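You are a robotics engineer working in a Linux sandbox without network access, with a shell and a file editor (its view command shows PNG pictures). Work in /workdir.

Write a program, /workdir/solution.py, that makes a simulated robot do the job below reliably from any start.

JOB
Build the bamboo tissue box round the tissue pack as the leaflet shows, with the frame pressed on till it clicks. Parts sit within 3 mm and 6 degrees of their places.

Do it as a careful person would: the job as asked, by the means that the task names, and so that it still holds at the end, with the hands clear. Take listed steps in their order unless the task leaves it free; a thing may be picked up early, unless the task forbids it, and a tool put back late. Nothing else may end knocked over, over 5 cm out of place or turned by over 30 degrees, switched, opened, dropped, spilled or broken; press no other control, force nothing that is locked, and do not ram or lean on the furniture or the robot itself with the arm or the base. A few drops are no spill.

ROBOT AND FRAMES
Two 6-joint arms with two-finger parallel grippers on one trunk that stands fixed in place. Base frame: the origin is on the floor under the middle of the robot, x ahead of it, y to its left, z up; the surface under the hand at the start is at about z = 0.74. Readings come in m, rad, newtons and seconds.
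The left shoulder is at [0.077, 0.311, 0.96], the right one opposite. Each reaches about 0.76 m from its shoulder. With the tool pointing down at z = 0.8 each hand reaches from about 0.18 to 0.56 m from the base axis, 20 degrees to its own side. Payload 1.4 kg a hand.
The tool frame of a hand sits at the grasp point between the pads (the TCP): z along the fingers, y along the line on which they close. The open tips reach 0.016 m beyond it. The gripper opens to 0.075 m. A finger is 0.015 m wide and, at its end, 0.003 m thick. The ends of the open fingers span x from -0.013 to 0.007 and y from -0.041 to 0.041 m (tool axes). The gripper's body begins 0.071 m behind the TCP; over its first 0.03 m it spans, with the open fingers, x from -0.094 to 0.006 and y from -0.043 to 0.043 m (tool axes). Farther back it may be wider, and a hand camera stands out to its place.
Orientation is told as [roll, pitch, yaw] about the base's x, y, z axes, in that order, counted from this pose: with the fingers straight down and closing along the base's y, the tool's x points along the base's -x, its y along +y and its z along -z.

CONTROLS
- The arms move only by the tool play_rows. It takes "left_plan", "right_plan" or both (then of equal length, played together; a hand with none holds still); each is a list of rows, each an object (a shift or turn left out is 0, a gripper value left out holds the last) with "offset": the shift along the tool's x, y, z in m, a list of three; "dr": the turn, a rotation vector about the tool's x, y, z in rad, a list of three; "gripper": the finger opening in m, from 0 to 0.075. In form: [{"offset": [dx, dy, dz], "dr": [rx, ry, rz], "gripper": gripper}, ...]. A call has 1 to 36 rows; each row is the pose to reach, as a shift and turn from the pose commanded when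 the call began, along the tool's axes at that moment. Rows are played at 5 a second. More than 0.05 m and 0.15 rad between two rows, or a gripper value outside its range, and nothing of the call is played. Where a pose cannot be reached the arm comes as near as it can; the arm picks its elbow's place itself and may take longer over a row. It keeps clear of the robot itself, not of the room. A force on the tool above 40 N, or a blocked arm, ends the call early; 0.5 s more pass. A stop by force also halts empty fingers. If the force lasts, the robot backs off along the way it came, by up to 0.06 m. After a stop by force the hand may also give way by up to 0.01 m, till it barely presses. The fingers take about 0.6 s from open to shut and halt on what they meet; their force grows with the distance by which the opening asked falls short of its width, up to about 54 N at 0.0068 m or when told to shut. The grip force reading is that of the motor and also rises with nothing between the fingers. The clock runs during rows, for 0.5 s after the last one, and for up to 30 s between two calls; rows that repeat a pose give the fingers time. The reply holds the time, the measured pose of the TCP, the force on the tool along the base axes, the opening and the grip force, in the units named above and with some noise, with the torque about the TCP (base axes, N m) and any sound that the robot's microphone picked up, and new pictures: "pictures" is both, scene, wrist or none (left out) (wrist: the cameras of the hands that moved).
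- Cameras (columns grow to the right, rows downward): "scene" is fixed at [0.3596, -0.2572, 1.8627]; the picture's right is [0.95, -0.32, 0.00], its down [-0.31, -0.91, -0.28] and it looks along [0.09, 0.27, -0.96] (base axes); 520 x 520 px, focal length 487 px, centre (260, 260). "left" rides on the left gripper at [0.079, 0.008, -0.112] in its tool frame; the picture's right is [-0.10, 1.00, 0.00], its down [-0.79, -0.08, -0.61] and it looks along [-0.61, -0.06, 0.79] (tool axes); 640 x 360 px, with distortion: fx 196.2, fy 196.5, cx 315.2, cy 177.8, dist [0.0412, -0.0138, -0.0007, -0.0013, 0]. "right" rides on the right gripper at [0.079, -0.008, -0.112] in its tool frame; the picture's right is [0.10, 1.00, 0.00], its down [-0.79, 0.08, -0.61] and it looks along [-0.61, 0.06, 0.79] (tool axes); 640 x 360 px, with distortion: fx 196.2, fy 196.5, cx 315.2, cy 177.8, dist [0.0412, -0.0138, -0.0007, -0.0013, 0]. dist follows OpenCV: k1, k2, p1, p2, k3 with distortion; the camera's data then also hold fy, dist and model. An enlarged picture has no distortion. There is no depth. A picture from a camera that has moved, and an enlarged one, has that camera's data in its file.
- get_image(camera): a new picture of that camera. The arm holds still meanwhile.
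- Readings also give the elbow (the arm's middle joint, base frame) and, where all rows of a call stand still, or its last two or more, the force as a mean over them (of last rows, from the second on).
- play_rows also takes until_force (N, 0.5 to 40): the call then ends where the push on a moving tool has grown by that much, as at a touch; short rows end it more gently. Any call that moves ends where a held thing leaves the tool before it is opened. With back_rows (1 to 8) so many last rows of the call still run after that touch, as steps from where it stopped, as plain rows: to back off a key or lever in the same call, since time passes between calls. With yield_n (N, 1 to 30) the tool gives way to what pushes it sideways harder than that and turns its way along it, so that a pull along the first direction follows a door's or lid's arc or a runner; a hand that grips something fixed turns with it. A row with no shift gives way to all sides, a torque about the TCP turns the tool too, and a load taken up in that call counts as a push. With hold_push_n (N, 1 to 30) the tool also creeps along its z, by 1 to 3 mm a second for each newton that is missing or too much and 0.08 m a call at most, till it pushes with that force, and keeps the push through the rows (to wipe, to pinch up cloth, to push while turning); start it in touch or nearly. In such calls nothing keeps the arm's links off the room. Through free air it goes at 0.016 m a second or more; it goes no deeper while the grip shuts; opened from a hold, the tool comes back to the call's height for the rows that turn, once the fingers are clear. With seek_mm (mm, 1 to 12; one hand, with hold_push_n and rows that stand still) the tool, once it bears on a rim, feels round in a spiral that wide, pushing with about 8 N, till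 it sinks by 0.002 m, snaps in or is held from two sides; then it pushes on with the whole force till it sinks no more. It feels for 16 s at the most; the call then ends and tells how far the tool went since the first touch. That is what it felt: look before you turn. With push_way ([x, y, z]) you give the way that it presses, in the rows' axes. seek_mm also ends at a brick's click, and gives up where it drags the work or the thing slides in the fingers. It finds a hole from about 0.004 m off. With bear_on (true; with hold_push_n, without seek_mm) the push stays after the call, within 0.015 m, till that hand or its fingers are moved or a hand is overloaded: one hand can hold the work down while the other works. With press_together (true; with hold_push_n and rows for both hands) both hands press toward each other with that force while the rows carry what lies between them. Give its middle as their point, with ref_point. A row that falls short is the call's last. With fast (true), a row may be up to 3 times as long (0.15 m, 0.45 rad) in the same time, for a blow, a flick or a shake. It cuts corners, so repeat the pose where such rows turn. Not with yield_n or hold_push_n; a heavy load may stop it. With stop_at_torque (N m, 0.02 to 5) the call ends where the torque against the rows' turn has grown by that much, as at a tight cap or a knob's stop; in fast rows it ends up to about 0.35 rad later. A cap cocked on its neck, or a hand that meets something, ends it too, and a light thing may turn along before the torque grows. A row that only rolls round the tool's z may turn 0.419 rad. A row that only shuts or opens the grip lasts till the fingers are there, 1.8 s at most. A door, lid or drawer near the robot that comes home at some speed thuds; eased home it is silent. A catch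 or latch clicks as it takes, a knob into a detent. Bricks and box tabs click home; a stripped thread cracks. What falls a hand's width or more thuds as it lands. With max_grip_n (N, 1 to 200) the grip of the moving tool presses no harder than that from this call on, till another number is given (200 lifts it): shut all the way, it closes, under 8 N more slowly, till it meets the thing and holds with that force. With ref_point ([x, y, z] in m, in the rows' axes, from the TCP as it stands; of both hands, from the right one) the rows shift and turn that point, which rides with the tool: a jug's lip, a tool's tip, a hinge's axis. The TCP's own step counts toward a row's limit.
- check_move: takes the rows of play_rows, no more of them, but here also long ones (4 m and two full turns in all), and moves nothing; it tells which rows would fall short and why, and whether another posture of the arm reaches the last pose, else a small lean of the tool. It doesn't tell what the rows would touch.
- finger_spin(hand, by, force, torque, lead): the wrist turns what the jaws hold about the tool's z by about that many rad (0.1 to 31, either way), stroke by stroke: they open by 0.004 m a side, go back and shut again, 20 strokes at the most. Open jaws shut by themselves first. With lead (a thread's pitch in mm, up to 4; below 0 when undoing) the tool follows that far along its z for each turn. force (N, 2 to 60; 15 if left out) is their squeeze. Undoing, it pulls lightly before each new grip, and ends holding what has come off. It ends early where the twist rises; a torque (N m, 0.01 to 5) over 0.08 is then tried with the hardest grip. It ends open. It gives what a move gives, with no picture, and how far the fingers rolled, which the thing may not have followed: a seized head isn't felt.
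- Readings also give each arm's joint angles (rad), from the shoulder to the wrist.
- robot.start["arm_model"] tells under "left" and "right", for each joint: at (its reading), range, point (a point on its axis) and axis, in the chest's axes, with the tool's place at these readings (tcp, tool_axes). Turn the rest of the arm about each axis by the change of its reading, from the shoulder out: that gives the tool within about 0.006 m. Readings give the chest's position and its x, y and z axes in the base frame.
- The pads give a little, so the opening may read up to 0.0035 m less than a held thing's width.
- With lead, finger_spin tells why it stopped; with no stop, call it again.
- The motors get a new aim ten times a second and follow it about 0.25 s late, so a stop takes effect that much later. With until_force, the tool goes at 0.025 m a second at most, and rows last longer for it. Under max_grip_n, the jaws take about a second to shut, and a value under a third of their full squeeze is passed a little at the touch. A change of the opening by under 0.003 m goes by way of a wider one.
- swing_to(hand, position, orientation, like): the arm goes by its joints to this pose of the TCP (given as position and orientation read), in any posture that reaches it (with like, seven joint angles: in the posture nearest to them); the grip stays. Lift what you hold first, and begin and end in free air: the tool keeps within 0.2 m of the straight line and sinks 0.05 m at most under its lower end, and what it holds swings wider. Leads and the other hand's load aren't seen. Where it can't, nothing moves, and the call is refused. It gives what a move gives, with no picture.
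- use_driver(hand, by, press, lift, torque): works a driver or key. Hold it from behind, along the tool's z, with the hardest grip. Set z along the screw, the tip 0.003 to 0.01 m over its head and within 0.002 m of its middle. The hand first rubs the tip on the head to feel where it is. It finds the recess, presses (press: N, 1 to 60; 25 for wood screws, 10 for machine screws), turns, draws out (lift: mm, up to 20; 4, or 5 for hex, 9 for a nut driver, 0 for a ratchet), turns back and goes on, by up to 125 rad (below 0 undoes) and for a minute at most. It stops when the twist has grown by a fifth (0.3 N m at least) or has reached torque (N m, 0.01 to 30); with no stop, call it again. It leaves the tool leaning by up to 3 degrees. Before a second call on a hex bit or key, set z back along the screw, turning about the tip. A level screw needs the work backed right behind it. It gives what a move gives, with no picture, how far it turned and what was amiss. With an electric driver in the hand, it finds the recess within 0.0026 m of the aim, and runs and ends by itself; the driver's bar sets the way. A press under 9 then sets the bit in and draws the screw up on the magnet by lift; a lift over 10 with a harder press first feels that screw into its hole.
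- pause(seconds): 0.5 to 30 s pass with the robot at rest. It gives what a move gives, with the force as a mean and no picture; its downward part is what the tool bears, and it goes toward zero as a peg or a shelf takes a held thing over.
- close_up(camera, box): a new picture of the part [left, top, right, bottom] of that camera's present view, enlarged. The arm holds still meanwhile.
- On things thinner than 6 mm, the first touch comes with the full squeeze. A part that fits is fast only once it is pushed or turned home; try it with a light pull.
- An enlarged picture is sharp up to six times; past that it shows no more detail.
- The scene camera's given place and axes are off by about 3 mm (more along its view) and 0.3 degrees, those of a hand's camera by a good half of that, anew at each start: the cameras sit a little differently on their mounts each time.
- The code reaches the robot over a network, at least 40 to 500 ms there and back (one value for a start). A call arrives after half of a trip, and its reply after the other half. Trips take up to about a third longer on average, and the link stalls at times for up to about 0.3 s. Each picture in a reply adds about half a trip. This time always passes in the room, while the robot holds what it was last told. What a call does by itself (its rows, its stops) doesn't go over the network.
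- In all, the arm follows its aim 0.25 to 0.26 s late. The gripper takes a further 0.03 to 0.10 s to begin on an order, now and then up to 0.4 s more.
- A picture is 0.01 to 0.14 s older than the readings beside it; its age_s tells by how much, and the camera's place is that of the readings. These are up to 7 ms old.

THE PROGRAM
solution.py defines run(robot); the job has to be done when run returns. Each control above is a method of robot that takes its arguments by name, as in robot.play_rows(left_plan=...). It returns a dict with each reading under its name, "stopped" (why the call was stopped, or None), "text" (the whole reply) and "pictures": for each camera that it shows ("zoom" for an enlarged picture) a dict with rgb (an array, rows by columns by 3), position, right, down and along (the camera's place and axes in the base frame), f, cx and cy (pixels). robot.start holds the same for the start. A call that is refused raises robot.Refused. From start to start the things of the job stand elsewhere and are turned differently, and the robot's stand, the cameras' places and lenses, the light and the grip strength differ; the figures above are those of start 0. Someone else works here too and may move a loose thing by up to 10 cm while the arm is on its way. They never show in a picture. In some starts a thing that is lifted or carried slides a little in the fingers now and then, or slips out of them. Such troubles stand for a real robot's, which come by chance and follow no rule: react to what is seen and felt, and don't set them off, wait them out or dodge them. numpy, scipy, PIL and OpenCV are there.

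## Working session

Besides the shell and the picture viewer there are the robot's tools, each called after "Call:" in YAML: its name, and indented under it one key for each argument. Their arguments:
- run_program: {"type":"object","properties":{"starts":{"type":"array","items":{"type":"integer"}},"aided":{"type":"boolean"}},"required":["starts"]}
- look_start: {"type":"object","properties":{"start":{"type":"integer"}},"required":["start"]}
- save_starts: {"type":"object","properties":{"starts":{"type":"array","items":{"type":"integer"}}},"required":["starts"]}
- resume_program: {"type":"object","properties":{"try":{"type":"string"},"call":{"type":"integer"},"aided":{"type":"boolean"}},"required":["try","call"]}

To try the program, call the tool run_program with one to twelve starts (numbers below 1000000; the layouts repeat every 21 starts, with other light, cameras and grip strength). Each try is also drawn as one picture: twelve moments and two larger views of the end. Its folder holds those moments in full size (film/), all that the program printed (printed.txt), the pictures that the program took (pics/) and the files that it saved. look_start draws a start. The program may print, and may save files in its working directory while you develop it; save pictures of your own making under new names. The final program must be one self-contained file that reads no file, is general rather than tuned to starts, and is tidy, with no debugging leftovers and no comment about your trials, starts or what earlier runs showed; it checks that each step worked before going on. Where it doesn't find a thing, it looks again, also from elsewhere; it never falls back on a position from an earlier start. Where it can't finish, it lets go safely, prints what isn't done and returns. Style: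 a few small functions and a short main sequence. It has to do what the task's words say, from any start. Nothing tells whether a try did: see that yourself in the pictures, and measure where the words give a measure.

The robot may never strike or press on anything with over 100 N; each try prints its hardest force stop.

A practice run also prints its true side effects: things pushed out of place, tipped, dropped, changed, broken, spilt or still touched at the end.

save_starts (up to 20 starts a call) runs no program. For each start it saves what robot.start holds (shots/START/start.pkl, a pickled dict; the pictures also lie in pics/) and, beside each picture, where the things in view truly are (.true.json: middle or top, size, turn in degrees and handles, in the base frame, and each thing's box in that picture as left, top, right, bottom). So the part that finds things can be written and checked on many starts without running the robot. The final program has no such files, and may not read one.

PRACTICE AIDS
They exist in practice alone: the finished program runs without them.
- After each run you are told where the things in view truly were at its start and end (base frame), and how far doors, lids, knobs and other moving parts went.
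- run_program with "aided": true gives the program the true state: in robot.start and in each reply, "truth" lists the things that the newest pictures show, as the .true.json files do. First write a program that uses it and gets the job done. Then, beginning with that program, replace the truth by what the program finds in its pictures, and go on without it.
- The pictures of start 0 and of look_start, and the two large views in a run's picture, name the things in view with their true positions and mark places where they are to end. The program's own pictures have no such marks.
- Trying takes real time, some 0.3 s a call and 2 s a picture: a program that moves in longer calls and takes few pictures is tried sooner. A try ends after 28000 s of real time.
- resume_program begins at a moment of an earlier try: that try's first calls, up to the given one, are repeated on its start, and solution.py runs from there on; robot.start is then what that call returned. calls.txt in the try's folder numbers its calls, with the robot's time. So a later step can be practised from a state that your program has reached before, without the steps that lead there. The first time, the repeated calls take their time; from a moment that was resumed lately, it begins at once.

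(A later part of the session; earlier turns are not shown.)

```bash
cd /workdir && cat src/e_arm.py
```

```text
# ---------------------------------------------------------------- an arm that learns where its hand truly is

CRUISE = TABLE + 0.128
PLATFORM = np.array([0.17, 0.48, 0.865])
WIDE_OPEN = 0.075
ERROR_SPREAD = np.r_[[0.04] * 6, [0.008] * 3, 0.006, 0.015, 0.002, [0.002] * 3, [0.008] * 3]
MODEL_NOISE = np.diag([0.0013] * 3 + [0.006] * 3) ** 2
OUTERMOST = np.vstack([HOUSING, blades(WIDE_OPEN)])
OUTERMOST = OUTERMOST[ConvexHull(OUTERMOST).vertices]
STICKING = np.array([0.0007] * 3 + [0.002] * 3)
IN_HAND = np.array([0.0006, 0.0003, 0.0004, 0.006, 0.012, 0.006])
SLID, PUSHED = np.array([0.004, 0.0003, 0.004, 0.006, 0.1, 0.006]), np.array([0.012, 0.012, 0, 0, 0, 0.15])
PARKS = {"back": (0.01, 0.58, 0.97), "aside": (0.19, 0.67, 0.95), "laden": (0.29, 0.47, 0.93)}


def read_pose(reply, hand):
    return pose(reply[hand + "_position"], Rotation.from_euler("xyz", reply[hand + "_orientation"]).as_matrix() @ DOWN)


def tool_at(position, yaw=0.0, tilt=0.0, lean=0.0):
    """A tool pose from fingers-down: tilted about the closing line, leant across it, then turned."""
    return pose(position, rot(Z * yaw) @ rot(X * lean) @ rot(-Y * tilt) @ DOWN)


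class Arm:
    """Poses given to an arm are true ones; it converts them with a model of its errors fitted to its pictures."""

    def __init__(self, robot, bench, hand):
        self.robot, self.bench, self.hand = robot, bench, hand
        self.reading = self.command = read_pose(robot.start, hand)
        self.lens = robot.start["pictures"][hand]
        self.mount = inv(self.reading) @ camera_pose(self.lens)
        self.gap, self.force, self.heard = WIDE_OPEN, np.zeros(3), ""
        self.load, self.grasp, self.grip, self.first_grip = None, None, None, None
        self.lag, self.adrift, self.parked, self.view = np.zeros(6), True, None, None
        self.shots, self.residue, self.covariance = [], np.zeros(6), np.diag(ERROR_SPREAD ** 2)
        self.set_errors(np.zeros(len(ERROR_SPREAD)))

    # the model: offsets of the joints, of the shoulder and of the tool

    def set_errors(self, errors):
        shoulder = pose(SHOULDER[self.hand])
        self.errors = errors
        self.root = nudged(shoulder, errors[6:12]) @ inv(shoulder)
        self.end = nudged(np.eye(4), errors[12:])

    def model(self, q):
        """The tool's pose at these readings, and how it changes with the errors."""
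        tool, points, axes = chain(self.hand, q + self.errors[:6])
        tool = self.root @ tool @ self.end
        points = np.vstack([apply(self.root, points), [SHOULDER[self.hand]] * 3, [tool[:3, 3]] * 3])
        axes = np.vstack([axes @ self.root[:3, :3].T, np.eye(3), tool[:3, :3].T])
        turns, shifts = np.c_[np.cross(axes, tool[:3, 3] - points), axes], np.c_[axes, 0 * axes]
        return tool, np.vstack([turns[:6], shifts[6:9], turns[6:9], shifts[9:], turns[9:]]).T

    def learn(self, reading, tool, noise):
        q = inverse(self.hand, reading)[0]
        self.shots.append((q, tool, inv(MODEL_NOISE + noise)))
        for _ in range(2):
            information, pull = np.diag(ERROR_SPREAD ** -2.0), -self.errors / ERROR_SPREAD ** 2
            for angles, seen, weight in self.shots:
                expected, rates = self.model(angles)
                information = information + rates.T @ weight @ rates
                pull = pull + rates.T @ weight @ gap_between(seen, expected)
            self.covariance = inv(information)
            self.set_errors(self.errors + self.covariance @ pull)
        self.residue = gap_between(tool, self.model(q)[0])

    def true(self, reading):
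        return nudged(self.model(inverse(self.hand, reading)[0])[0], self.residue)

    @property
    def tool(self):
        return self.true(self.reading)

    def joints(self, tool):
        """The readings for a tool pose, and the room left: in rad at the joints' ends, in dm at full stretch."""
        q, spare = inverse(self.hand, inv(self.root) @ nudged(tool, -self.residue) @ inv(self.end))
        q = q - self.errors[:6]
        spare = min(spare, (1 - math.cos(max(0.0, q[2] - FORE_BEND))) * UPPER * FORE / (UPPER + FORE))
        return q, min((q - Q_LOW).min(), (Q_HIGH - q).min(), 10 * (spare - 0.002))

    def room(self, tool):
        """The room left at a pose; none if the hand would meet the platform or the arm's own foot."""
        q, room = self.joints(tool)
        if room < -0.02 or tool[0, 3] > 0.38:
            return room
        points = apply(forward(self.hand, q), OUTERMOST)
        foot = norm(points[:, :2] - SHOULDER[self.hand][:2], axis=1) < 0.09
        return -1.0 if foot.any() or (np.abs(points) < PLATFORM).all(axis=1).any() else room

    # free space

    def fits(self, tool, gap, relief):
        """Whether the hand and the forearm keep clear of the things at this pose."""
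        if not (relief.clears(apply(tool, blades(gap))) and relief.clears(apply(tool, HOUSING), wide=True)):
            return False
        elbow, wrist, hand = apply(self.root, chain(self.hand, self.joints(tool)[0] + self.errors[:6])[1][2:5])
        spine = np.vstack([np.linspace(wrist, hand, 4), np.linspace(wrist, (wrist + elbow) / 2, 6)])
        return relief.clears((spine[:, None] + LINK).reshape(-1, 3), wide=True)

    def within_reach(self, tool, room=0.03):
        """This pose, drawn toward the shoulder or away from it as far as needed."""
        inward = (SHOULDER[self.hand] - tool[:3, 3]) * (1, 1, 0)
        inward *= math.copysign(1 / norm(inward), norm(inward) - 0.38)
        return next((t for t in (shifted(tool, inward * d) for d in np.arange(0, 0.2, 0.005)) if self.room(t) > room), None)

    def way_up(self, tool, cargo):
        """Poses that raise the hand, and these points riding with it, above everything on the table."""
        rise = CRUISE - apply(tool, np.vstack([OUTERMOST, cargo]))[:, 2].min()
        poses = [tool]
        for _ in range(math.ceil(rise / 0.015)):
            poses.append(self.within_reach(shifted(poses[-1], Z * 0.015), 0.0))
            if poses[-1] is None:
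                return None
        return poses

    def cargo(self):
        return apply(self.grip, np.vstack(self.load.shape.corners)) if self.load else np.zeros((0, 3))

    # moving

    def note(self, reply):
        self.reading, self.gap = read_pose(reply, self.hand), reply[self.hand + "_finger_gap"]
        self.force = np.array(reply.get(self.hand + "_mean force", reply[self.hand + "_force"]))
        self.heard += " ".join(line for line in reply["text"].splitlines() if line.startswith("heard"))
        if self.load:
            self.load.pose = self.tool @ self.grip
        return reply

    def closed_on(self, grasp):
        return max(0.001, grasp.width - 0.006) < self.gap < grasp.width + 0.004

    def check_hold(self):
        if self.load and not self.closed_on(self.grasp):
            body, self.load = self.load, None
            self.bench.drop(body)
            self.set_gap(self.grasp.gap)
            raise Trouble(f"the {body.kind} slipped out")

    def play(self, readings, gap=None, **options):
        """Plays poses as they are read; tells why it stopped, if it did."""
        self.parked = None
        for first in range(0, len(readings), 36):
            way = [self.command] + readings[first:first + 36]
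            steps = [inv(self.command) @ reading for reading in way[1:]]
            rows = [{"offset": step[:3, 3].tolist(), "dr": rotvec(step).tolist()} for step in steps]
            if gap is not None:
                rows[0]["gripper"] = float(gap)
            reply = self.note(self.robot.play_rows(**{self.hand + "_plan": rows}, **options))
            self.command = way[-1]
            if "is now the measured one" in reply["text"]:
                self.command, self.adrift = self.reading, True
            elif reply["stopped"] or "out of reach" in reply["text"]:
                passed = [t for pair in zip(way, way[1:]) for t in between(*pair, 0.0005, 0.005)]
                self.command, self.adrift = min(passed, key=lambda t: norm(gap_between(t, self.reading) / STICKING)), True
            self.check_hold()
            if reply["stopped"]:
                return reply["stopped"]
        return None

    def follow(self, poses, pace=0.04, rest=0, gap=None, **options):
        readings = [self.command]
        for tool in poses:
            q, room = self.joints(tool)
            if room < -0.1:
                raise Trouble("the way is out of reach")
            readings += between(readings[-1], forward(self.hand, np.clip(q, Q_LOW, Q_HIGH)), pace, 0.14)
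        return self.play(readings[1:] + readings[-1:] * rest, gap, **options)

    def line(self, goal, pace=0.02, **options):
        return self.follow(between(self.true(self.command), goal, pace), **options)

    def note_lag(self):
        """Notes, in free air, how far the hand hangs off its command, leaving out what is mere sticking."""
        lag = gap_between(self.true(self.command), self.tool)
        self.lag = lag - np.clip(lag, -STICKING, STICKING)

    def steer(self, goal, pace=0.004, **options):
        return self.line(nudged(goal, self.lag), pace, **options)

    def feel(self, goal, force):
        """Steers on till something holds the hand; a stop from which it gets on again was mere friction."""
        for _ in range(4):
            start = self.reading
            if not self.steer(goal, until_force=force):
                return True
            if norm(self.reading[:3, 3] - start[:3, 3]) < 0.002:
                break
        return False

    def set_gap(self, gap, **options):
        self.play([self.command], gap, **options)

    def settle(self, reading):
        """Commands a pose outright, in free air, so that the command is known again."""
        angles = Rotation.from_matrix(reading[:3, :3] @ DOWN).as_euler("xyz")
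        self.note(self.robot.swing_to(hand=self.hand, position=reading[:3, 3].tolist(), orientation=angles.tolist()))
        self.command, self.adrift = reading, False

    def travel(self, goal, gap=None):
        """Goes up, across above everything, and down to the goal."""
        cargo = self.cargo()
        up, down = self.way_up(self.true(self.command), cargo), self.way_up(goal, cargo)
        if not (up and down):
            raise Trouble("no way up")
        start, end = self.joints(up[-1])[0], self.joints(down[-1])[0]
        count = math.ceil((np.abs(end - start).max() + np.abs(end - start).sum()) / 0.24)
        across = [nudged(self.model(q)[0], self.residue) for q in np.linspace(start, end, count + 1)[1:-1]]
        across = [(self.way_up(tool, cargo) or [tool])[-1] for tool in across]
        rise, onward = up[2::2] + up[-1:], across + down[-1:] + down[-3:0:-2] + [goal, goal]
        if gap is None or len(up) == 1:
            stopped = self.follow(rise + onward, gap=gap)
        else:
            stopped = self.follow(rise) or self.follow(onward, gap=gap)
        if stopped:
            raise Trouble(stopped)
        if self.adrift:
            self.settle(self.command)
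        self.note_lag()

    def park(self, place="back"):
        position = np.array(PARKS["laden" if self.load else place]) * (1, SIDE[self.hand], 1)
        out = position - SHOULDER[self.hand]
        if self.parked != place:
            self.travel(tool_at(position, math.atan2(out[1], out[0])))
            self.parked = place

    # looking

    def overview(self):
        return self.picture(apply(self.tool @ self.mount, [Z]), 640)

    def picture(self, points, least=160):
        """An enlarged view of these points, taken at rest."""
        self.note(self.robot.pause(seconds=0.5))
        self.check_hold()
        local = apply(inv(self.tool @ self.mount), points)
        pixels = self.lens["f"] * local[:, :2] / np.maximum(local[:, 2:], 0.02) + (self.lens["cx"], self.lens["cy"])
        box = box_round(np.vstack([pixels - 20, pixels + 20]), np.array([640, 360]), least, 16 / 9)
        picture = self.robot.close_up(camera=self.hand, box=box)["pictures"]["zoom"]
        self.given = inv(self.reading) @ camera_pose(picture)  # DEBUG
        return View(picture, self.tool @ self.mount)

    def find_fingers(self):
        """Finds where the camera sits on the hand, from the fingertips in its picture."""
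        view = self.picture(apply(self.tool, [(0, -0.045, 0.01), (0, 0.045, 0.01)]), 150)
        hand = gripper(self.tool, WIDE_OPEN)
        fit = Fit(view, hand, [Freedom(hand, self.tool, (0.0025, 0.0025, 0.0025, 0, 0, 0))])
        print("fingers", self.hand, round(fit.support(*hand), 2), fit.amount * 2.5, mm(gap_between(self.given, self.mount)))  # DEBUG
        if fit.support(*hand) < 0.6:
            return False
        offset = inv(self.tool) @ fit.motions()[0] @ self.tool
        self.mount = inv(offset) @ self.mount
        self.shots = [(q, seen @ offset, weight) for q, seen, weight in self.shots]
        return True

    def fit(self, view, things, doubt, loose):
        """Fits the things and the part in hand; the first freedom stands for the error in the hand's own pose."""
        tool, held = self.tool, [self.load] if self.load else []
        freedoms = [Freedom(things, pose(tool[:3, 3]), doubt)]
        freedoms += [Freedom(self.bench.group(body), body.pose, loose.get(body, slack(body))) for body in things]
        freedoms += [Freedom(held, tool, loose.get(body, IN_HAND)) for body in held]
        return Fit(view, things + held + gripper(tool, self.gap), freedoms)

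    def look(self, *focus, loose=(), least=320):
        """Fits the things in view to a picture of the focus; tells whether each of the focus was found."""
        view = self.picture(np.vstack([body.points() for body in focus]), least)
        tool, rates, loose = self.tool, self.model(inverse(self.hand, self.reading)[0])[1], dict(loose)
        in_view = [body.base or body for body in self.bench.bodies if body in focus or view.inside(view.project(body.points()), -30).any()]
        things = [body for body in self.bench.without(self.load) if (body.base or body) in in_view]
        things.sort(key=lambda body: body.base is not None)
        doubt = np.linalg.cholesky(rates @ self.covariance @ rates.T + MODEL_NOISE)
        if self.load:
            self.load.pose = tool @ self.first_grip
        fit = self.fit(view, things, doubt, loose)
        for body in [body for body in focus if not body.base and not body.fallen and body not in loose]:
            group, wider = self.bench.group(body), {**loose, body: SLID if body is self.load else PUSHED}
            if body is self.load or fit.support(*group) < 0.8:
                other = self.fit(view, things, doubt, wider)
                print("   wide", body.kind, round(fit.support(*group), 2), round(other.support(*group), 2), round(other.score - fit.score, 1), mm(gap_between(inv(tool) @ other.pose_of(body), inv(tool) @ body.pose)))  # DEBUG
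                if other.support(*group) > fit.support(*group) + 0.1 and other.score > fit.score + 3:
                    print("SHIFTED", body.kind)  # DEBUG
                    fit, loose = other, wider
        record(self, fit, focus)  # DEBUG
        if any(fit.support(*self.bench.group(body)) < (0.3 if body is self.load else 0.45) for body in focus):
            return False
        back = inv(fit.motions()[0])
        found = [body for body in things if body in focus or not body.base and fit.support(*self.bench.group(body)) > 0.45]
        for body, at in [(body, back @ fit.pose_of(body)) for body in found]:
            self.bench.shift(body, at)
            if body.fallen and body in focus and np.abs(body.points() - apply(levelled(at), np.vstack(body.shape.corners))).max() < 0.005:
                body.pose, body.fallen = levelled(at), False
        if things:
            self.learn(self.reading, back @ tool, doubt @ inv(fit.information)[:6, :6] @ doubt.T)
        if self.load:
            self.grip = inv(tool) @ fit.pose_of(self.load)
            self.first_grip = self.grip if self.load in loose else self.first_grip
            self.load.pose = self.tool @ self.grip
        self.view, view.camera = view, self.tool @ self.mount
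        return True

    def calibrate(self):
        """Looks at the nearest things in several postures."""
        shoulder, fingers = SHOULDER[self.hand], False
        things = self.bench.all("stand", "rack", "board", "frame") or self.bench.bodies
        things = sorted(things, key=lambda body: norm(body.pose[:3, 3] - shoulder))[:2]
        postures = ((0, 0, 0), (1.4, 0, 0), (1.2, 0.2, -0.4), (0, 0.4, 0), (-1.4, 0, 0), (0.3, 0, 0), (-0.6, 0.2, 0))
        for (roll, tilt, lean), thing in zip(postures, itertools.cycle(things)):
            way = thing.pose[:3, 3] - shoulder
            tool = tool_at((0, 0, 0), math.atan2(way[1], way[0]) + roll * SIDE[self.hand], tilt, lean * SIDE[self.hand])
            camera = tool @ self.mount
            aim = camera[:3, 3] + camera[:3, 2] * (camera[2, 3] + 0.17) / -camera[2, 2]
            tool = self.within_reach(shifted(tool, thing.pose[:3, 3] - aim), 0.15)
            if tool is None:
                continue
            self.travel(tool, gap=WIDE_OPEN)
            fingers = fingers or self.find_fingers()
            self.look(thing, least=480)
            if fingers and len(self.shots) >= 5:
                return
        if len(self.shots) < 3:
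            raise Trouble(f"the {self.hand} hand's camera does not find the kit")
```

```bash
cd /workdir && cat src/f_plan.py src/g_steps.py
```

```text
# ---------------------------------------------------------------- planning grasps and moves

Grasp = namedtuple("Grasp", "tool width gap cost")
Move = namedtuple("Move", "arm grasp place cost")
Pull = namedtuple("Pull", "arm tool stroke")

# For each hold: quarter turns, offset across the part, width there, opening, height of the tips, slides along it, cost.
HOLDS = {
    "board": [((0,), 0, 72, 75, 16, (0, 10, 20), 0)],
    "pack": [((0,), 0, 58, 71, 22, (0, 17, 34), 0)],
    "post": [((0, 1), 0, 20, 34, 48, (0,), 0)],
    "plate": [((0,), 0, 56, 66, 1.5, (0, 15, 30), 0), ((0, 2), 21, 14, 30, 1.5, (0,), 0.2)],
    "short": [((0,), 0, 4, 16, 61, (0, 12, 24), 0)],
    "long": [((0,), 0, 4, 16, 61, (0, 18, 36), 0)],
    "frame": [((0, 2), 49.5, 21, 36, 1.5, (0, 16, 32), 0), ((1, 3), 64.5, 21, 36, 1.5, (0, 18), 0.2)],
    "lid": [((0, 2), 30, 32, 48, 7.5, (0,), 0), ((1, 3), 45, 32, 50, 7.5, (0,), 0.5)],
    "rack": [((0, 2), 72.9, 14.2, 16.5, 13.5, (0, 24, 48), 0)],
    "stand": [((0,), 0, 50, 66, 6, (0, 55, 100), 0)],
}
TILTS = (0, 0.2, 0.4, 0.55, 0.7, 0.8, 0.95, -0.2, -0.4)
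HOOKS = ((0, 0), (0.3, 0), (0.55, 0), (0.75, 0), (0.6, 1.57), (0.6, -1.57), (0.8, 1.57), (0.8, -1.57), (0.92, 1.57),
         (0.92, -1.57), (1.02, 1.4), (1.02, -1.4), (1.1, 1.3), (1.1, -1.3))
HOLDERS = {"post": "stand", "short": "rack", "long": "rack"}
WORK_AREA = np.array([(0.19, -0.58), (0.9, 0.58)])
NOTHING = np.zeros((0, 3))
HANDIEST = np.array([0.3, 0.0])


def on_tips(point, tool):
    """The tool, turned as it is, with its shut fingertips' lowest edge at this point."""
    tips = blades(0.0) @ tool[:3, :3].T
    lowest = tips[tips[:, 2] < tips[:, 2].min() + 0.0005]
    return pose(point - np.r_[lowest[:, :2].mean(axis=0), lowest[:, 2].min()], tool[:3, :3])


@functools.cache
def grasps(kind):
    """The ways to hold a part, in its own frame."""
    out = []
    for quarters, offset, width, gap, height, slides, cost in HOLDS[kind]:
        for quarter, slide, flip, tilt in itertools.product(quarters, {s * d for d in slides for s in (-1, 1)}, (0, 1), TILTS):
            tool = tool_at((0, 0, 0), flip * math.pi, tilt)
            tool = shifted(pose((0, 0, on_tips(np.zeros(3), tool)[2, 3]), tool[:3, :3]), np.array([slide, offset, height]) / 1000)
            tool = shifted(tool, -tool[:3, 2] * (1, 1, 0) * (0.002 if kind == "post" else 0.009))
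            out.append(Grasp(flat(0, 0, 0, quarter * math.pi / 2) @ tool, width / 1000, gap / 1000, cost + tilt ** 2 + abs(slide) / 80))
    return out


@functools.cache
def hull_points(kind):
    """Points all over the box round a part."""
    corners = np.vstack(SHAPES[kind].corners) * 1000
    return lattice(np.minimum(corners.min(axis=0), 0), corners.max(axis=0), 9)


def free_spot(kind, at, relief):
    points = apply(at, hull_points(kind))
    points[:, 2] = TABLE + 0.006
    return relief.clears(points, wide=True) and ((points[:, :2] > WORK_AREA[0]) & (points[:, :2] < WORK_AREA[1])).all()


def accessible(arm, kind, at, grasp, relief):
    """Whether the arm can bring the part down to this pose from above, or take it up from there."""
    tool, cargo = at @ grasp.tool, apply(inv(grasp.tool), hull_points(kind))
    if not arm.fits(tool, grasp.gap, relief):
        return False
    way = arm.way_up(tool, cargo)
    if way is None:
        return False
    for lower, upper in zip(way, way[1:]):
        drawn_in = np.abs(upper - tool)[:2, 3].max() > 1e-6
        if drawn_in and not all(relief.clears(apply(t, cargo), wide=True) and arm.fits(t, grasp.gap, relief) for t in (lower, upper)):
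            return False
    return True


def catches(body, way):
    """Points behind those top edges of a part by which it can be drawn this way, each with its distance from the edge."""
    edges = body.shape.edges
    edges = edges[(np.abs(edges[:, [5, 8]]).max(axis=1) < 0.01) & (edges[:, 11] > 0.5) & (edges[:, 2] > 0.005)][::2]
    points, normals = apply(body.pose, edges[:, :3]), edges[:, 6:9] @ body.pose[:3, :3].T
    askew = np.abs(np.cross(points - body.pose[:3, 3], way)[:, 2]) / 0.03 + 8 * (1 + normals @ way)
    return [(points[k] + normals[k] * back - Z * depth, back) for k in np.argsort(askew)[:(askew < 1.3).sum()]
            for back, depth in ((0.008, 0.006), (0.014, 0.006), (0.019, 0.005))]


def distance(point):
    """How far a point lies from the nearer shoulder."""
    return min(norm(point[:2] - shoulder[:2]) for shoulder in SHOULDER.values())


def tightness(room):
    return 2.5 * max(0.0, 0.25 - room) if room > 0.035 else math.inf


class Planner:
    """Chooses arms, grasps and places from what the bench holds."""

    def __init__(self, bench, arms):
        self.bench, self.arms, self.site = bench, arms, flat(*HANDIEST, TABLE, math.pi / 4)

    def choose_site(self):
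        """Finds the handiest place for the box that the stand and the rack leave free."""
        relief = Relief(self.bench.all(*HOLDERS.values()))
        relief.wide = grown(relief.wide, 0.02)
        shifts = sorted(itertools.product(np.arange(0, 0.13, 0.01), np.arange(-0.14, 0.15, 0.01)), key=norm)
        sites = (flat(*(HANDIEST + shift), TABLE, math.pi / 4) for shift in shifts)
        self.site = next((at for at in sites if free_spot("board", at, relief)), self.site)

    def on_site(self, body):
        relief = Relief([body])
        relief.wide = grown(relief.wide, 0.012)
        return not free_spot("board", self.site, relief)

    def relief(self, body):
        return Relief(self.bench.without(*self.bench.group(body)))

    def ranked(self, kind, at):
        """Each arm's grasps that are within its reach at this pose, the easiest first."""
        moves = [Move(arm, grasp, at, grasp.cost + tightness(arm.room(at @ grasp.tool))) for arm in self.arms for grasp in grasps(kind)]
        return sorted((move for move in moves if move.cost < math.inf), key=lambda move: move.cost)

    def takes(self, kind, at, relief):
        return (move for move in self.ranked(kind, at) if accessible(move.arm, kind, at, move.grasp, relief))

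    def holds(self, body):
        """The grasp in which a part is held, or else those in which it can be taken."""
        held = [Move(arm, arm.grasp, None, 0.0) for arm in self.arms if arm.load is body]
        return held or list(self.takes(body.kind, body.pose, self.relief(body)))

    def carry(self, body, places, takes):
        """The easiest way to bring a part to one of these places in one grasp, or None."""
        relief = self.relief(body)
        moves = [take._replace(place=at, cost=take.cost + tightness(take.arm.room(at @ take.grasp.tool))) for take in takes for at in places]
        moves = sorted((move for move in moves if move.cost < math.inf), key=lambda move: move.cost)
        return next((move for move in moves if accessible(move.arm, body.kind, move.place, move.grasp, relief)), None)

    def spots(self, body):
        """Free places in a part's holder or on the table, those that are handy for an arm first."""
        if body.kind in HOLDERS:
            holder, others = self.bench.all(HOLDERS[body.kind])[0], self.bench.without(body)
            homes = [part.pose for part in as_packed(holder.kind, holder.pose)[1:]]
            homes = [at for at in homes if all(norm(at[:3, 3] - other.pose[:3, 3]) > 0.015 for other in others)]
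            return [turned(at, quarter) for at in homes for quarter in range(0, 4, 1 if body.kind == "post" else 2)]
        relief = Relief(self.bench.without(body))
        relief.wide = grown(relief.wide, 0.016)
        grid = itertools.product(np.arange(0.26, 0.56, 0.04), np.arange(-0.48, 0.5, 0.04), np.arange(12) * math.pi / 6)
        spots = [flat(x, y, TABLE, yaw) for x, y, yaw in grid if norm(self.site[:2, 3] - (x, y)) > 0.21]
        spots = [at for at in spots if free_spot(body.kind, at, relief)]
        return sorted(spots, key=lambda at: abs(distance(at[:3, 3]) - 0.38) + 0.3 * norm(at[:3, 3] - body.pose[:3, 3]))

    def stage(self, body, places, limit, takes):
        """A move to a free spot from which the part can go on to one of these places at less than the given cost."""
        relief = self.relief(body)
        finals = [move for at in places for move in self.ranked(body.kind, at)
                  if move.cost < limit and accessible(move.arm, body.kind, at, move.grasp, relief)]
        for spot in self.spots(body)[:400] if takes and finals else ():
            onward = (m for m in finals if m.cost + tightness(m.arm.room(spot @ m.grasp.tool)) < limit)
            move = self.carry(body, [spot], takes[:12])
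            if move and any(accessible(m.arm, body.kind, spot, m.grasp, relief) for m in onward):
                return move
        return None

    def slides(self, body):
        """Shifts over the table, toward the robot or sideways, that meet nothing."""
        relief = self.relief(body)
        for way in (rot(Z * k * math.pi / 12) @ X for k in range(5, 20)):
            shifts = (way * length for length in np.arange(0.015, 0.25, 0.015))
            yield from itertools.takewhile(lambda shift: free_spot(body.kind, shifted(body.pose, shift), relief), shifts)

    def nearer(self, body):
        """Shifts of a part, or of its holder, that bring it within reach, short ones to easy grasps first."""
        group = self.bench.group(body.base or body)
        options = [(shift, self.ranked(body.kind, shifted(body.pose, shift))[:8]) for shift in self.slides(group[0])]
        for shift, moves in sorted((pair for pair in options if pair[1]), key=lambda pair: pair[1][0].cost + 5 * norm(pair[0])):
            relief = Relief(self.bench.without(*group) + [Body(b.kind, shifted(b.pose, shift)) for b in group if b is not body])
            if any(accessible(move.arm, body.kind, move.place, move.grasp, relief) for move in moves):
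                yield shift

    def hook(self, body, stroke):
        """A way to catch an edge of a part with shut fingertips and draw it along, or None."""
        everything, others, points = Relief(self.bench.bodies), self.relief(body), catches(body, stroke / norm(stroke))
        for (pitch, roll), arm, (point, back) in itertools.product(HOOKS, self.arms, points):
            out = body.pose[:3, 3] - SHOULDER[arm.hand]
            tool = on_tips(point, tool_at((0, 0, 0), math.atan2(out[1], out[0]), pitch) @ flat(0, 0, 0, roll))
            whole = stroke * (1 + back / norm(stroke))
            path = [shifted(tool, whole * share) for share in np.linspace(0, 1, 6)]
            if (all(arm.room(t) > 0.03 for t in path) and everything.clears(apply(tool, blades(0.0)))
                    and all(arm.fits(t, 0.0, others) for t in path) and arm.way_up(tool, NOTHING)):
                return Pull(arm, tool, whole)
        return None

    def pull(self, body):
        """The first stroke toward where a part can be grasped, else any stroke that brings it nearer, or None."""
        middle = body.pose[:3, 3]
        short = [shift for shift in self.slides(body) if norm(shift) < 0.07 and distance(middle + shift) < distance(middle) - 0.005]
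        short.sort(key=lambda shift: distance(middle + shift))
        shifts = itertools.chain(itertools.islice(self.nearer(body), 20), short)
        return next(filter(None, (self.hook(body, shift * min(1.0, 0.08 / norm(shift))) for shift in shifts)), None)

    def tow(self, holder, shifts):
        """A move that slides a stand or a rack by the first of these shifts that an arm can manage, or None."""
        takes, relief = list(self.takes(holder.kind, holder.pose, Relief(self.bench.without(holder)))), self.relief(holder)
        for shift in shifts if takes else ():
            way = between(holder.pose, shifted(holder.pose, shift), 0.02)
            move = self.carry(holder, way[-1:], takes)
            if move and all(move.arm.fits(at @ move.grasp.tool, move.grasp.gap, relief) for at in way):
                return move
        return None


# ---------------------------------------------------------------- handling one part

SQUEEZE = {"pack": 20}
SETTLED = (0.002, 0.002, 0.002, 0.02, 0.02, 0.04)

# For each seat, in mm: its depth, how far a try pushes past its rim, and the play along and across the part.
Seat = namedtuple("Seat", "depth probe along across")
FREE = 9
SEATS = {"pack": Seat(6, 7, FREE, 1.5), "post": Seat(10, 7, 1.1, 1.1), "plate": Seat(0, 2, FREE, FREE),
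         "short": Seat(75, 5.5, 2, 0.6), "long": Seat(75, 5.5, 2, 0.6), "frame": Seat(8, 5, 1.5, 1.5), "lid": Seat(6, 6, 2, 2)}


def entry_height(kind, base):
    """How far above its place a part is clear of all that guides it."""
    return 0.0 if base is None else 0.014 if base.kind == "rack" else SEATS[kind].depth / 1000


def unguided(kind):
    """Whether nothing but the aim sets a part along, and across, its seat."""
    return np.array(SEATS[kind][2:]) == FREE


def above(arm, tool, height):
    raised = arm.within_reach(shifted(tool, Z * height), 0.01)
    if raised is None:
        raise Trouble("no room above")
    return raised


def must_see(arm, *bodies, **options):
    if not arm.look(*bodies, **options):
        raise Trouble(f"the {bodies[0].kind} is not where it was")


def hover(arm, body, hold, gap):
    """Brings the hand over a pose on a part, looking at it from high up and again from near."""
    for least in (400, 320):
        way = arm.way_up(body.pose @ hold, NOTHING)
        if way is None or arm.room(way[0]) < 0 or not arm.fits(way[0], gap, Relief(arm.bench.without(*arm.bench.group(body)))):
            raise Trouble(f"the {body.kind} has been moved")
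        if least == 400:
            arm.travel(way[-1], gap=gap)
            must_see(arm, body.base or body, least=least)
        else:
            arm.follow(way[:1:-1] or way[-1:], pace=0.02, rest=1)
            arm.note_lag()
            must_see(arm, body, least=least)


def descend(arm, body, hold):
    """Lowers the fingers round a part; if one of them lands on it, they try again a little to either side."""
    for aside in (0, 0.001, -0.001, 0.002, -0.002):
        goal = body.pose @ hold @ pose(Y * aside)
        arm.steer(above(arm, goal, 0.011 if aside else 0.024))
        arm.feel(goal, 12)
        miss = gap_between(arm.tool, goal)
        print("   at", mm(miss), body.kind, aside)  # DEBUG
        if miss[2] < 0.0032:
            return
        arm.steer(above(arm, goal, miss[2] + 0.006))
        if miss[2] > 0.009:
            break
    raise Trouble(f"the fingers met something above the {body.kind}")


def check_grooves(arm, post):
    found = find_grooves(arm.view, post, arm.bench.without(post) + gripper(arm.tool, arm.gap))
    if abs(wrap(yaw_of(found) - yaw_of(post.pose))) > 1:
        post.pose = found
        raise Trouble("the post faces another way")


def grip(arm, body, grasp):
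    hover(arm, body, grasp.tool, grasp.gap)
    if body.kind == "post":
        check_grooves(arm, body)
    descend(arm, body, grasp.tool)
    arm.set_gap(0.0, max_grip_n=SQUEEZE.get(body.kind, 200))
    if not arm.closed_on(grasp):
        arm.set_gap(grasp.gap)
        raise Trouble(f"the fingers did not close on the {body.kind}")
    arm.grasp = grasp


def pick(body, move):
    arm, lift = move.arm, entry_height(body.kind, body.base) + 0.008
    grip(arm, body, move.grasp)
    miss = gap_between(inv(arm.tool) @ body.pose @ move.grasp.tool, np.eye(4)) * (1, 0, 1, 0, 1, 0)
    arm.grip = arm.first_grip = nudged(np.eye(4), miss) @ inv(move.grasp.tool)
    arm.load, body.base, body.fallen = body, None, False
    arm.line(shifted(arm.true(arm.command), Z * lift), pace=0.005)
    arm.look(body)


def release(arm):
    arm.load = None
    arm.set_gap(arm.grasp.gap)
    arm.line(above(arm, arm.tool, 0.03), pace=0.01)


def set_down(arm, place):
    body = arm.load
    arm.travel(above(arm, place @ inv(arm.grip), 0.015))
    arm.look(body)
    arm.feel(shifted(place, -Z * 0.002) @ inv(arm.grip), 8)
    if body.points()[:, 2].min() > TABLE + 0.005 + 0.006 * (body.kind == "lid"):
        raise Trouble(f"something lies under the {body.kind}")
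    release(arm)
    body.pose = levelled(body.pose)
    must_see(arm, body, loose={body: PUSHED / 4})


class Search:
    """Guesses at how far a seat lies off the aim (along, across, turned), weighed by the tries that missed it."""

    def __init__(self, kind):
        half, seat = np.vstack(SHAPES[kind].corners).max(axis=0), SEATS[kind]
        rows = [(1000 / seat.along * np.array([1, 0, s * half[1]]), 1000 / seat.across * np.array([0, 1, s * half[0]])) for s in (-1, 1)]
        self.play = np.vstack(rows)
        self.guesses = np.random.default_rng(0).standard_t(3, (800, 3)) * (0.0005, 0.0005, 0.005)
        self.guesses[0], self.weights = 0, np.ones(800)

    def fits(self, offset):
        return np.abs((self.guesses - offset) @ self.play.T).max(axis=1) < 1

    def best(self):
        if (self.weights == 1).all():
            return np.zeros(3)
        return max(self.guesses, key=lambda guess: self.weights @ self.fits(guess) - norm(guess[:2]) * 1000)

    def missed(self, offset):
        self.weights *= np.where(self.fits(offset), 0.15, 0.99)


def lower_in(arm, base, place):
    """Tries about a seat till the part in hand sinks into it."""
    body, search, trim = arm.load, Search(arm.load.kind), np.zeros(3)
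    entry = entry_height(body.kind, base)
    foot = np.vstack(body.shape.corners) * (1, 1, 0)

    def goal(height, offset=(0, 0, 0)):
        return base.pose @ place @ flat(offset[0], offset[1], height, offset[2]) @ inv(arm.grip)

    def miss():
        return gap_between(inv(base.pose @ place) @ body.pose, np.eye(4))[[0, 1, 5]]

    def sinks(height, offset, **options):
        arm.steer(goal(height, offset), **options)
        top = apply(inv(base.pose @ place) @ body.pose, foot)[:, 2].max()
        print("   down", round(height * 1000), "top", round(top * 1000, 1), "off", mm(np.r_[offset[:2], 0, 0, 0, offset[2]])[[0, 1, 5]], mm(gap_between(inv(base.pose @ place) @ body.pose, np.eye(4))), arm.force)  # DEBUG
        return top < max(height, 0) + 0.003

    arm.travel(above(arm, goal(entry), 0.025))
    must_see(arm, base, body)
    for attempt in range(12):
        arm.steer(goal(entry + 0.005))
        arm.note_lag()
        if attempt % 3 == 0:
            must_see(arm, base, body)
        offset = search.best() + trim
        arm.steer(goal(entry + 0.002, offset))
        tried = miss()
        print("   tried", mm(np.r_[tried[:2], 0, 0, 0, tried[2]])[[0, 1, 5]], "grip", mm(gap_between(arm.grip, inv(arm.grasp.tool))))  # DEBUG
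        if sinks(entry - SEATS[body.kind].probe / 1000, offset) and (sinks(-0.002, offset, until_force=15) or body.kind == "frame"):
            off = miss()[:2] * unguided(body.kind)
            if norm(off) < 0.001 + 0.0001 * attempt:
                return
            trim[:2] -= 0.7 * off
        else:
            search.missed(tried)
        arm.steer(goal(entry + 0.005, offset))
        if arm.adrift:
            arm.settle(arm.command)
    raise Trouble(f"the {body.kind} does not go in")


def sits_well(arm, body, place):
    """Looks at a part that has been let go, if need be from farther up too."""
    base, leeway = body.base, 0.002 if unguided(body.kind).any() else 0.003
    for rise in (0, 0.03):
        if rise:
            arm.line(above(arm, arm.tool, rise), pace=0.01)
        body.pose = base.pose @ place
        seen = arm.look(base, body, loose={body: SETTLED})
        miss = gap_between(inv(base.pose) @ body.pose, place)
        print("SEATED", body.kind, seen, mm(miss))  # DEBUG
        if seen and norm(miss[:2]) < leeway and abs(miss[2]) < 0.003 and norm(miss[3:]) < 0.06:
            body.pose = base.pose @ place
            return True
    return False


def seat(arm, at, base):
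    body, place = arm.load, inv(base.pose) @ at
    lower_in(arm, base, place)
    release(arm)
    body.base = base
    if not sits_well(arm, body, place) and body.kind != "frame":
        body.pose, body.base, body.fallen = levelled(body.pose, max(body.pose[2, 3], TABLE + place[2, 3])), None, True
        raise Trouble(f"the {body.kind} does not sit in its place")


def drag(body, pull):
    arm, hold = pull.arm, inv(body.pose) @ pull.tool
    hover(arm, body, hold, 0.0)
    descend(arm, body, hold)
    arm.feel(shifted(body.pose @ hold, pull.stroke), 20)
    arm.line(above(arm, arm.tool, 0.03), pace=0.01)
    body.pose = shifted(body.pose, pull.stroke * (1 - 0.012 / norm(pull.stroke)))
    must_see(arm, body, loose={body: PUSHED}, least=480)


def tow(holder, move):
    arm, shift = move.arm, move.place[:3, 3] - holder.pose[:3, 3]
    grip(arm, holder, move.grasp)
    start = arm.tool
    arm.feel(shifted(holder.pose @ move.grasp.tool, shift), 18)
    arm.bench.shift(holder, shifted(holder.pose, gap_between(arm.tool, start)[:3] * (1, 1, 0)))
    release(arm)
    must_see(arm, holder, loose={holder: PUSHED / 4}, least=400)


def let_go(arm):
    """Lowers what the hand holds till it rests on something, and opens."""
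    body = arm.load
    arm.feel(shifted(arm.tool, Z * (TABLE - body.points()[:, 2].min())), 8)
    release(arm)
    arm.bench.drop(body)


def press(arm, body, hold):
    """Presses on a part with shut fingertips; the soft arm turns the depth of the command into force."""
    hover(arm, body, hold, 0.0)
    arm.steer(shifted(body.pose @ hold, Z * 0.004))
    arm.steer(shifted(body.pose @ hold, -Z * 0.015), pace=0.002, rest=2)
    arm.line(above(arm, body.pose @ hold, 0.02))
```

```bash
cd /workdir && cat src/h_build.py src/z_run.py dev/dbg.py build.sh dev/sum.sh
```

```text
# ---------------------------------------------------------------- the leaflet's steps

# For each kind of part, in the leaflet's order: its places on the board, each with the poses that fill it.
PLACES = {
    "pack": [[flat(0, 0, 0.016, k * math.pi) for k in (0, 1)]],
    "post": [[flat(x / 1000, y / 1000, 0.016, k * math.pi / 2)] for k, (x, y) in enumerate(CORNERS)],
    "plate": [[flat(0, 0, 0.066, k * math.pi) for k in (0, 1)]],
    "short": [[flat(x, 0, 0.016, k * math.pi / 2) for k in (1, 3)] for x in (-0.064, 0.064)],
    "long": [[flat(0, y, 0.016, k * math.pi) for k in (0, 1)] for y in (-0.049, 0.049)],
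    "frame": [[flat(0, 0, 0.091, k * math.pi) for k in (0, 1)]],
    "lid": [[flat(0, 0, 0.097, k * math.pi) for k in (0, 1)]],
}
RAILS = ((0, 0.0495), (0, -0.0495), (0.0645, 0), (-0.0645, 0))
LOOKOUTS = ((0.4, 0.2, -0.4), (0.4, 0.36, 0.3), (0.36, 0.05, -0.8))
EASY = 0.7


class Builder:
    def __init__(self, robot):
        self.robot, self.bench, self.overhead = robot, Bench(), Overhead(robot)
        self.arms = [Arm(robot, self.bench, hand) for hand in SIDE]
        self.planner = Planner(self.bench, self.arms)
        self.homes = {}

    @property
    def board(self):
        return self.bench.all("board")[0]

    @property
    def loads(self):
        return [arm.load for arm in self.arms if arm.load]

    def use(self, arm):
        for other in self.arms:
            if other is not arm and not other.parked:
                other.park()
        return arm

    def cameras(self):
        """The cameras in the order in which they are tried, each once the arms are placed for it."""
        for place in ("back", "aside"):
            for arm in self.arms:
                arm.park(place)
            yield self.overhead
        for arm, (x, y, yaw) in itertools.product([arm for arm in self.arms if not arm.load], LOOKOUTS):
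            self.calibrate(arm)
            side = SIDE[arm.hand]
            self.use(arm).travel(arm.within_reach(tool_at((x, y * side, 0.99), yaw * side, 0.75)))
            yield arm

    def take_stock(self):
        missing = [kind for kind in LOOSE if not any(body.base or body in self.loads for body in self.bench.all(kind))]
        for camera in self.cameras():
            missing = self.bench.survey(camera, missing)
            print("SURVEY missing", missing)  # DEBUG
            if not missing:
                return
        unknown = [kind for kind in missing if not self.bench.all(kind)]
        if unknown:
            raise Trouble("not found: " + ", ".join(unknown))

    def calibrate(self, arm):
        if len(arm.shots) < 3:
            self.use(arm).calibrate()

    def find_kit(self):
        if not self.bench.bodies:
            self.take_stock()
        for arm in self.arms:
            self.calibrate(arm)

    def put_aside(self, move):
        body = self.use(move.arm).load
        if body.kind in HOLDERS:
            seat(move.arm, move.place, self.bench.all(HOLDERS[body.kind])[0])
        else:
            set_down(move.arm, move.place)

    def take(self, body, move):
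        if self.use(move.arm).load is not body:
            pick(body, move)

    def draw_near(self, body):
        """Drags a part that is out of reach, or tows its holder."""
        move = self.planner.tow(body.base, self.planner.nearer(body)) if body.base else self.planner.pull(body)
        if move is None:
            raise Trouble(f"the {body.kind} is out of reach")
        self.use(move.arm)
        if body.base:
            print("TOW", move.arm.hand, mm(gap_between(move.place, body.base.pose)))  # DEBUG
            self.homes.setdefault(body.base, body.base.pose)
            tow(body.base, move)
        else:
            print("PULL", move.arm.hand, move.stroke * 1000, round(math.acos(min(1, -move.tool[2, 2])), 2))  # DEBUG
            drag(body, move)

    def fetch(self, body, places):
        """Gets a part into a hand, held so that it can go to one of the places."""
        for _ in range(12):
            takes = self.planner.holds(body)
            move = self.planner.carry(body, places(), takes)
            if move and body in self.loads:
                return move
            staged = None if move and move.cost < EASY else self.planner.stage(body, places(), 0.5 * move.cost if move else 2 * EASY, takes)
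            print("PLAN", body.kind, *[m and (m.arm.hand, round(float(m.cost), 2), m.grasp.tool[:3, 3] * 1000, round(math.acos(min(1, -m.grasp.tool[2, 2])), 2)) for m in (move, staged)])  # DEBUG
            if staged or move:
                self.take(body, staged or move)
                if staged:
                    self.put_aside(staged)
            elif takes and takes[0].cost < EASY:
                break
            else:
                self.draw_near(body)
        raise Trouble(f"no grasp brings the {body.kind} to its place")

    def clear_site(self):
        self.planner.choose_site()
        for body in self.bench.all("pack", "plate", "frame", "lid"):
            if body in self.loads or self.planner.on_site(body):
                places = [self.planner.site @ at for at in PLACES[body.kind][0]]
                move = self.planner.stage(body, places, EASY, self.planner.holds(body))
                if move is None:
                    raise Trouble(f"no spot is free for the {body.kind}")
                print("CLEAR", body.kind, move.place[:2, 3])  # DEBUG
                self.take(body, move)
                self.put_aside(move)

    def lay_board(self):
        if self.board not in self.loads:
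            self.clear_site()
        self.put_aside(self.fetch(self.board, lambda: [turned(self.planner.site, k) for k in (0, 2)]))

    def open_places(self, kind):
        filled = [inv(self.board.pose) @ body.pose for body in self.bench.all(kind) if body.base is self.board]
        return [self.board.pose @ at for place in PLACES[kind] for at in place
                if all(norm(at[:3, 3] - other[:3, 3]) > 0.02 for other in filled)]

    def ease(self, body):
        move = self.planner.carry(body, self.open_places(body.kind), self.planner.holds(body))
        return -math.inf if body in self.loads or not body.base else move.cost if move else math.inf

    def fit(self, kind):
        """Fits all parts of a kind, the easiest first."""
        while self.open_places(kind):
            print("=====", kind)  # DEBUG
            body = min((body for body in self.bench.all(kind) if body.base is not self.board), key=self.ease)
            move = self.fetch(body, lambda: self.open_places(kind))
            move.arm.heard = ""
            seat(self.use(move.arm), move.place, self.board)

    def click_frame(self):
        """Presses on the frame's rails in turn unless it has been heard to click."""
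        frame = self.bench.all("frame")[0]
        place = min(PLACES["frame"][0], key=lambda at: norm(gap_between(self.board.pose @ at, frame.pose)))
        for x, y in RAILS + ((None, None),):
            if any(sound in arm.heard for arm in self.arms for sound in ("snap", "click")):
                break
            if x is None:
                print("The frame has been pressed all round, but no click was heard.")
                break
            holds = [on_tips(np.array([x, y, 0.012]), tool_at((0, 0, 0), k * math.pi / 2)) for k in range(4)]
            arm, hold = max(itertools.product(self.arms, holds), key=lambda pair: pair[0].room(frame.pose @ pair[1]))
            print("PRESS", x, y)  # DEBUG
            press(self.use(arm), frame, hold)
        frame.pose = self.board.pose @ place

    def put_back_holders(self):
        for holder, home in self.homes.items():
            shift = home[:3, 3] - holder.pose[:3, 3]
            if norm(shift) > 0.02:
                move = self.planner.tow(holder, (shift * share for share in (1, 0.9, 0.8, 0.7, 0.6)))
                if move is None:
                    raise Trouble(f"the {holder.kind} cannot be pushed back")
                print("TOW back", move.arm.hand, mm(gap_between(move.place, holder.pose)))  # DEBUG
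                self.use(move.arm)
                tow(holder, move)

    def attempt(self, step, *arguments):
        """Does a step; after trouble it takes stock and tries again."""
        troubles = []
        while len(troubles) < 7 and not any(troubles.count(trouble) > 3 for trouble in troubles):
            try:
                if troubles:
                    self.take_stock()
                return step(*arguments)
            except (Trouble, self.robot.Refused) as trouble:
                print("TROUBLE", trouble)  # DEBUG
                troubles.append(str(trouble))
        raise Trouble(troubles[-1])

    def withdraw(self):
        """Puts down what is still in a hand and takes both hands clear."""
        for body in self.loads:
            takes = self.planner.holds(body)
            move = next(filter(None, (self.planner.carry(body, [spot], takes) for spot in self.planner.spots(body))), None)
            if move:
                self.put_aside(move)
            else:
                let_go(takes[0].arm)
        self.use(None)


def run(robot):
    builder = Builder(robot)
    steps = {"find the kit": (builder.find_kit,), "lay the floor board": (builder.lay_board,),
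             "set the tissue pack": (builder.fit, "pack"), "plug in the posts": (builder.fit, "post"),
             "lay the press plate": (builder.fit, "plate"), "slide in the short panels": (builder.fit, "short"),
             "slide in the long panels": (builder.fit, "long"), "set the frame": (builder.fit, "frame"),
             "press the frame home": (builder.click_frame,), "set the lid": (builder.fit, "lid")}
    try:
        for name in list(steps):
            builder.attempt(*steps[name])
            del steps[name]
    except Trouble as trouble:
        print(f"Stopped, as {trouble}. Not done: {', '.join(steps)}.")
    for step in (builder.withdraw, builder.put_back_holders, builder.withdraw):
        try:
            builder.attempt(step)
        except Trouble as trouble:
            print(f"Not tidied up, as {trouble}.")

import pickle, time, builtins, traceback
from PIL import Image
np.set_printoptions(precision=2,suppress=True,linewidth=200)
OUT=open('out.txt','w'); NLOOK=[0]; DUMP=True; T0=time.time()
def print(*a): builtins.print(*a,file=OUT,flush=True)
def drawfit(fit,s=1.5):
    im=cv2.resize(fit.view.rgb,None,fx=s,fy=s,interpolation=cv2.INTER_CUBIC)
    if len(fit.rest)==0: return im
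    for p in fit.pixels(fit.amount*0): cv2.circle(im,tuple(((p+.5)*s-.5).round().astype(int)),0,(255,255,0),-1)
    for p,f in zip(fit.pixels(fit.amount),fit.found):
        cv2.circle(im,tuple((((p+.5)*s-.5)*16).round().astype(int)),14,(0,0,255) if f>.5 else (255,0,0),-1,cv2.LINE_AA,4)
    return im
def mm(t): return np.r_[t[:3]*1000,np.degrees(t[3:])].round(1)
def record(arm,fit,focus):
    NLOOK[0]+=1; Image.fromarray(drawfit(fit)).save(f'look{NLOOK[0]:03d}.jpg',quality=88)
    if DUMP: pickle.dump(dict(rgb=fit.view.rgb,f=fit.view.f,centre=fit.view.centre,camera=fit.view.camera,bodies=[(b.kind,fit.pose_of(b),b is arm.load,b.base.kind if b.base else None) for b in fit.bodies],gap=arm.gap,tool=arm.tool,hand=arm.hand),open(f'look{NLOOK[0]:03d}.pkl','wb'))
    T=arm.tool; back=inv(fit.motions()[0])
    s=f'  look{NLOOK[0]:03d} {arm.hand[0]} tool {mm(gap_between(back@T,T))}'
    for b in focus: s+=f' | {b.kind} {fit.support(b):.2f}/{fit.seen(b):.0f} {mm(gap_between((np.eye(4) if b is arm.load else back)@fit.pose_of(b),b.pose))}'
    if arm.load and getattr(arm.robot,'truth',None):
        c=[t for t in arm.robot.truth if KIND.get(t['name'])==arm.load.kind]
        if c:
            pts=np.vstack(arm.load.shape.corners); mid=(pts.min(0)*(arm.load.kind=='post')+pts.max(0))/2*Z
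            t=min(c,key=lambda t:norm(np.array(t['centre'])-arm.load.pose[:3,3]-mid))
            s+=f" || inhand true {(apply(inv(back@T),np.array(t['centre']))*1000).round(1)} est {(apply(inv(T)@fit.pose_of(arm.load),mid)*1000).round(1)} tilt {t['tilt']}"
    print(s)
KIND={'floor board':'board','grooved post':'post','short panel':'short','long panel':'long','tissue pack':'pack','press plate':'plate','slotted lid':'lid','box frame':'frame','post stand':'stand','panel rack':'rack'}
class Rec:
    def __init__(s, robot): s.r=robot; s.start=robot.start; s.Refused=robot.Refused; s.n=0; s.truth=None
    def __getattr__(s, name):
        def f(**k):
            s.n+=1; r=getattr(s.r,name)(**k)
            if 'truth' in r: s.truth=r['truth']
            if name=='get_image': Image.fromarray(r['pictures']['scene']['rgb']).save(f'scene{s.n}.png') if 'scene' in r['pictures'] else 0; pickle.dump(r['pictures'],open(f'scene{s.n}.pkl','wb'))
            if name=='get_image' and s.truth and s.n>30: print('TRUTH',' '.join(f"{KIND[t['name']]}{np.array(t['centre'])*1000//1}y{t['yaw']}t{t['tilt']}".replace('.','') for t in s.truth if t['name'] in KIND))
            if name=='pause' and 'heard' in r['text']: print(r['text'])
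            if name in('play_rows','swing_to'):
                h=k.get('hand') or ('left' if 'left_plan' in k else 'right')
                ex=[l for l in r['text'].split('\n') if not l.startswith(('left_','right_','time','chest','left joints','right joints'))]
                print(f"    #{s.n} t{r['time']} {name[:5]} {h[0]} n{len(k.get(h+'_plan',[]))}",{a:b for a,b in k.items() if a not in('left_plan','right_plan','hand','position','orientation')} or '',r[h+'_position'],'F',r[h+'_force'],'gap',r[h+'_finger_gap'],r[h+'_gripper_force'],ex or '')
            return r
        return f
_run=run
def run(robot):
    try: _run(Rec(robot))
    except BaseException: print(traceback.format_exc()); builtins.print(traceback.format_exc()[-600:])
    print('real',round(time.time()-T0),'cpu',round(time.process_time()))
#!/bin/bash
# usage: build.sh [experiment]
cd /workdir; cat src/[a-y]_*.py ${1:-src/z_run.py} dev/dbg.py > solution.py; python3 -m py_compile solution.py
#!/bin/bash
# short log of a run dir
grep -E "=====|down|SEATED|heard|TROUBLE|PULL|PLAN|TOW|CLEAR|PRESS|SHIFTED|SURVEY|Stopped|Not tidied|Error|stopped in|Traceback" $1/out.txt | sed -e 's/  */ /g' -e 's/array(\[[^]]*\]), //g' -e 's/"stopped in row \([0-9]*\) ([a-z ]*): the force on the tool changed[^"]*"/STOP\1/' | cut -c1-${2:-150} | awk '/^ down/{printf "%s/%s ",$2,$4;next}/^=====/{printf "\n%s: ",$2;next}/^SEATED/{$1="";$2="";printf "S%s ",$0;next}/^PLAN/{$1="";$2="";printf "%s ",$0;next}{printf "«%s» ",$0}END{print ""}'
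```

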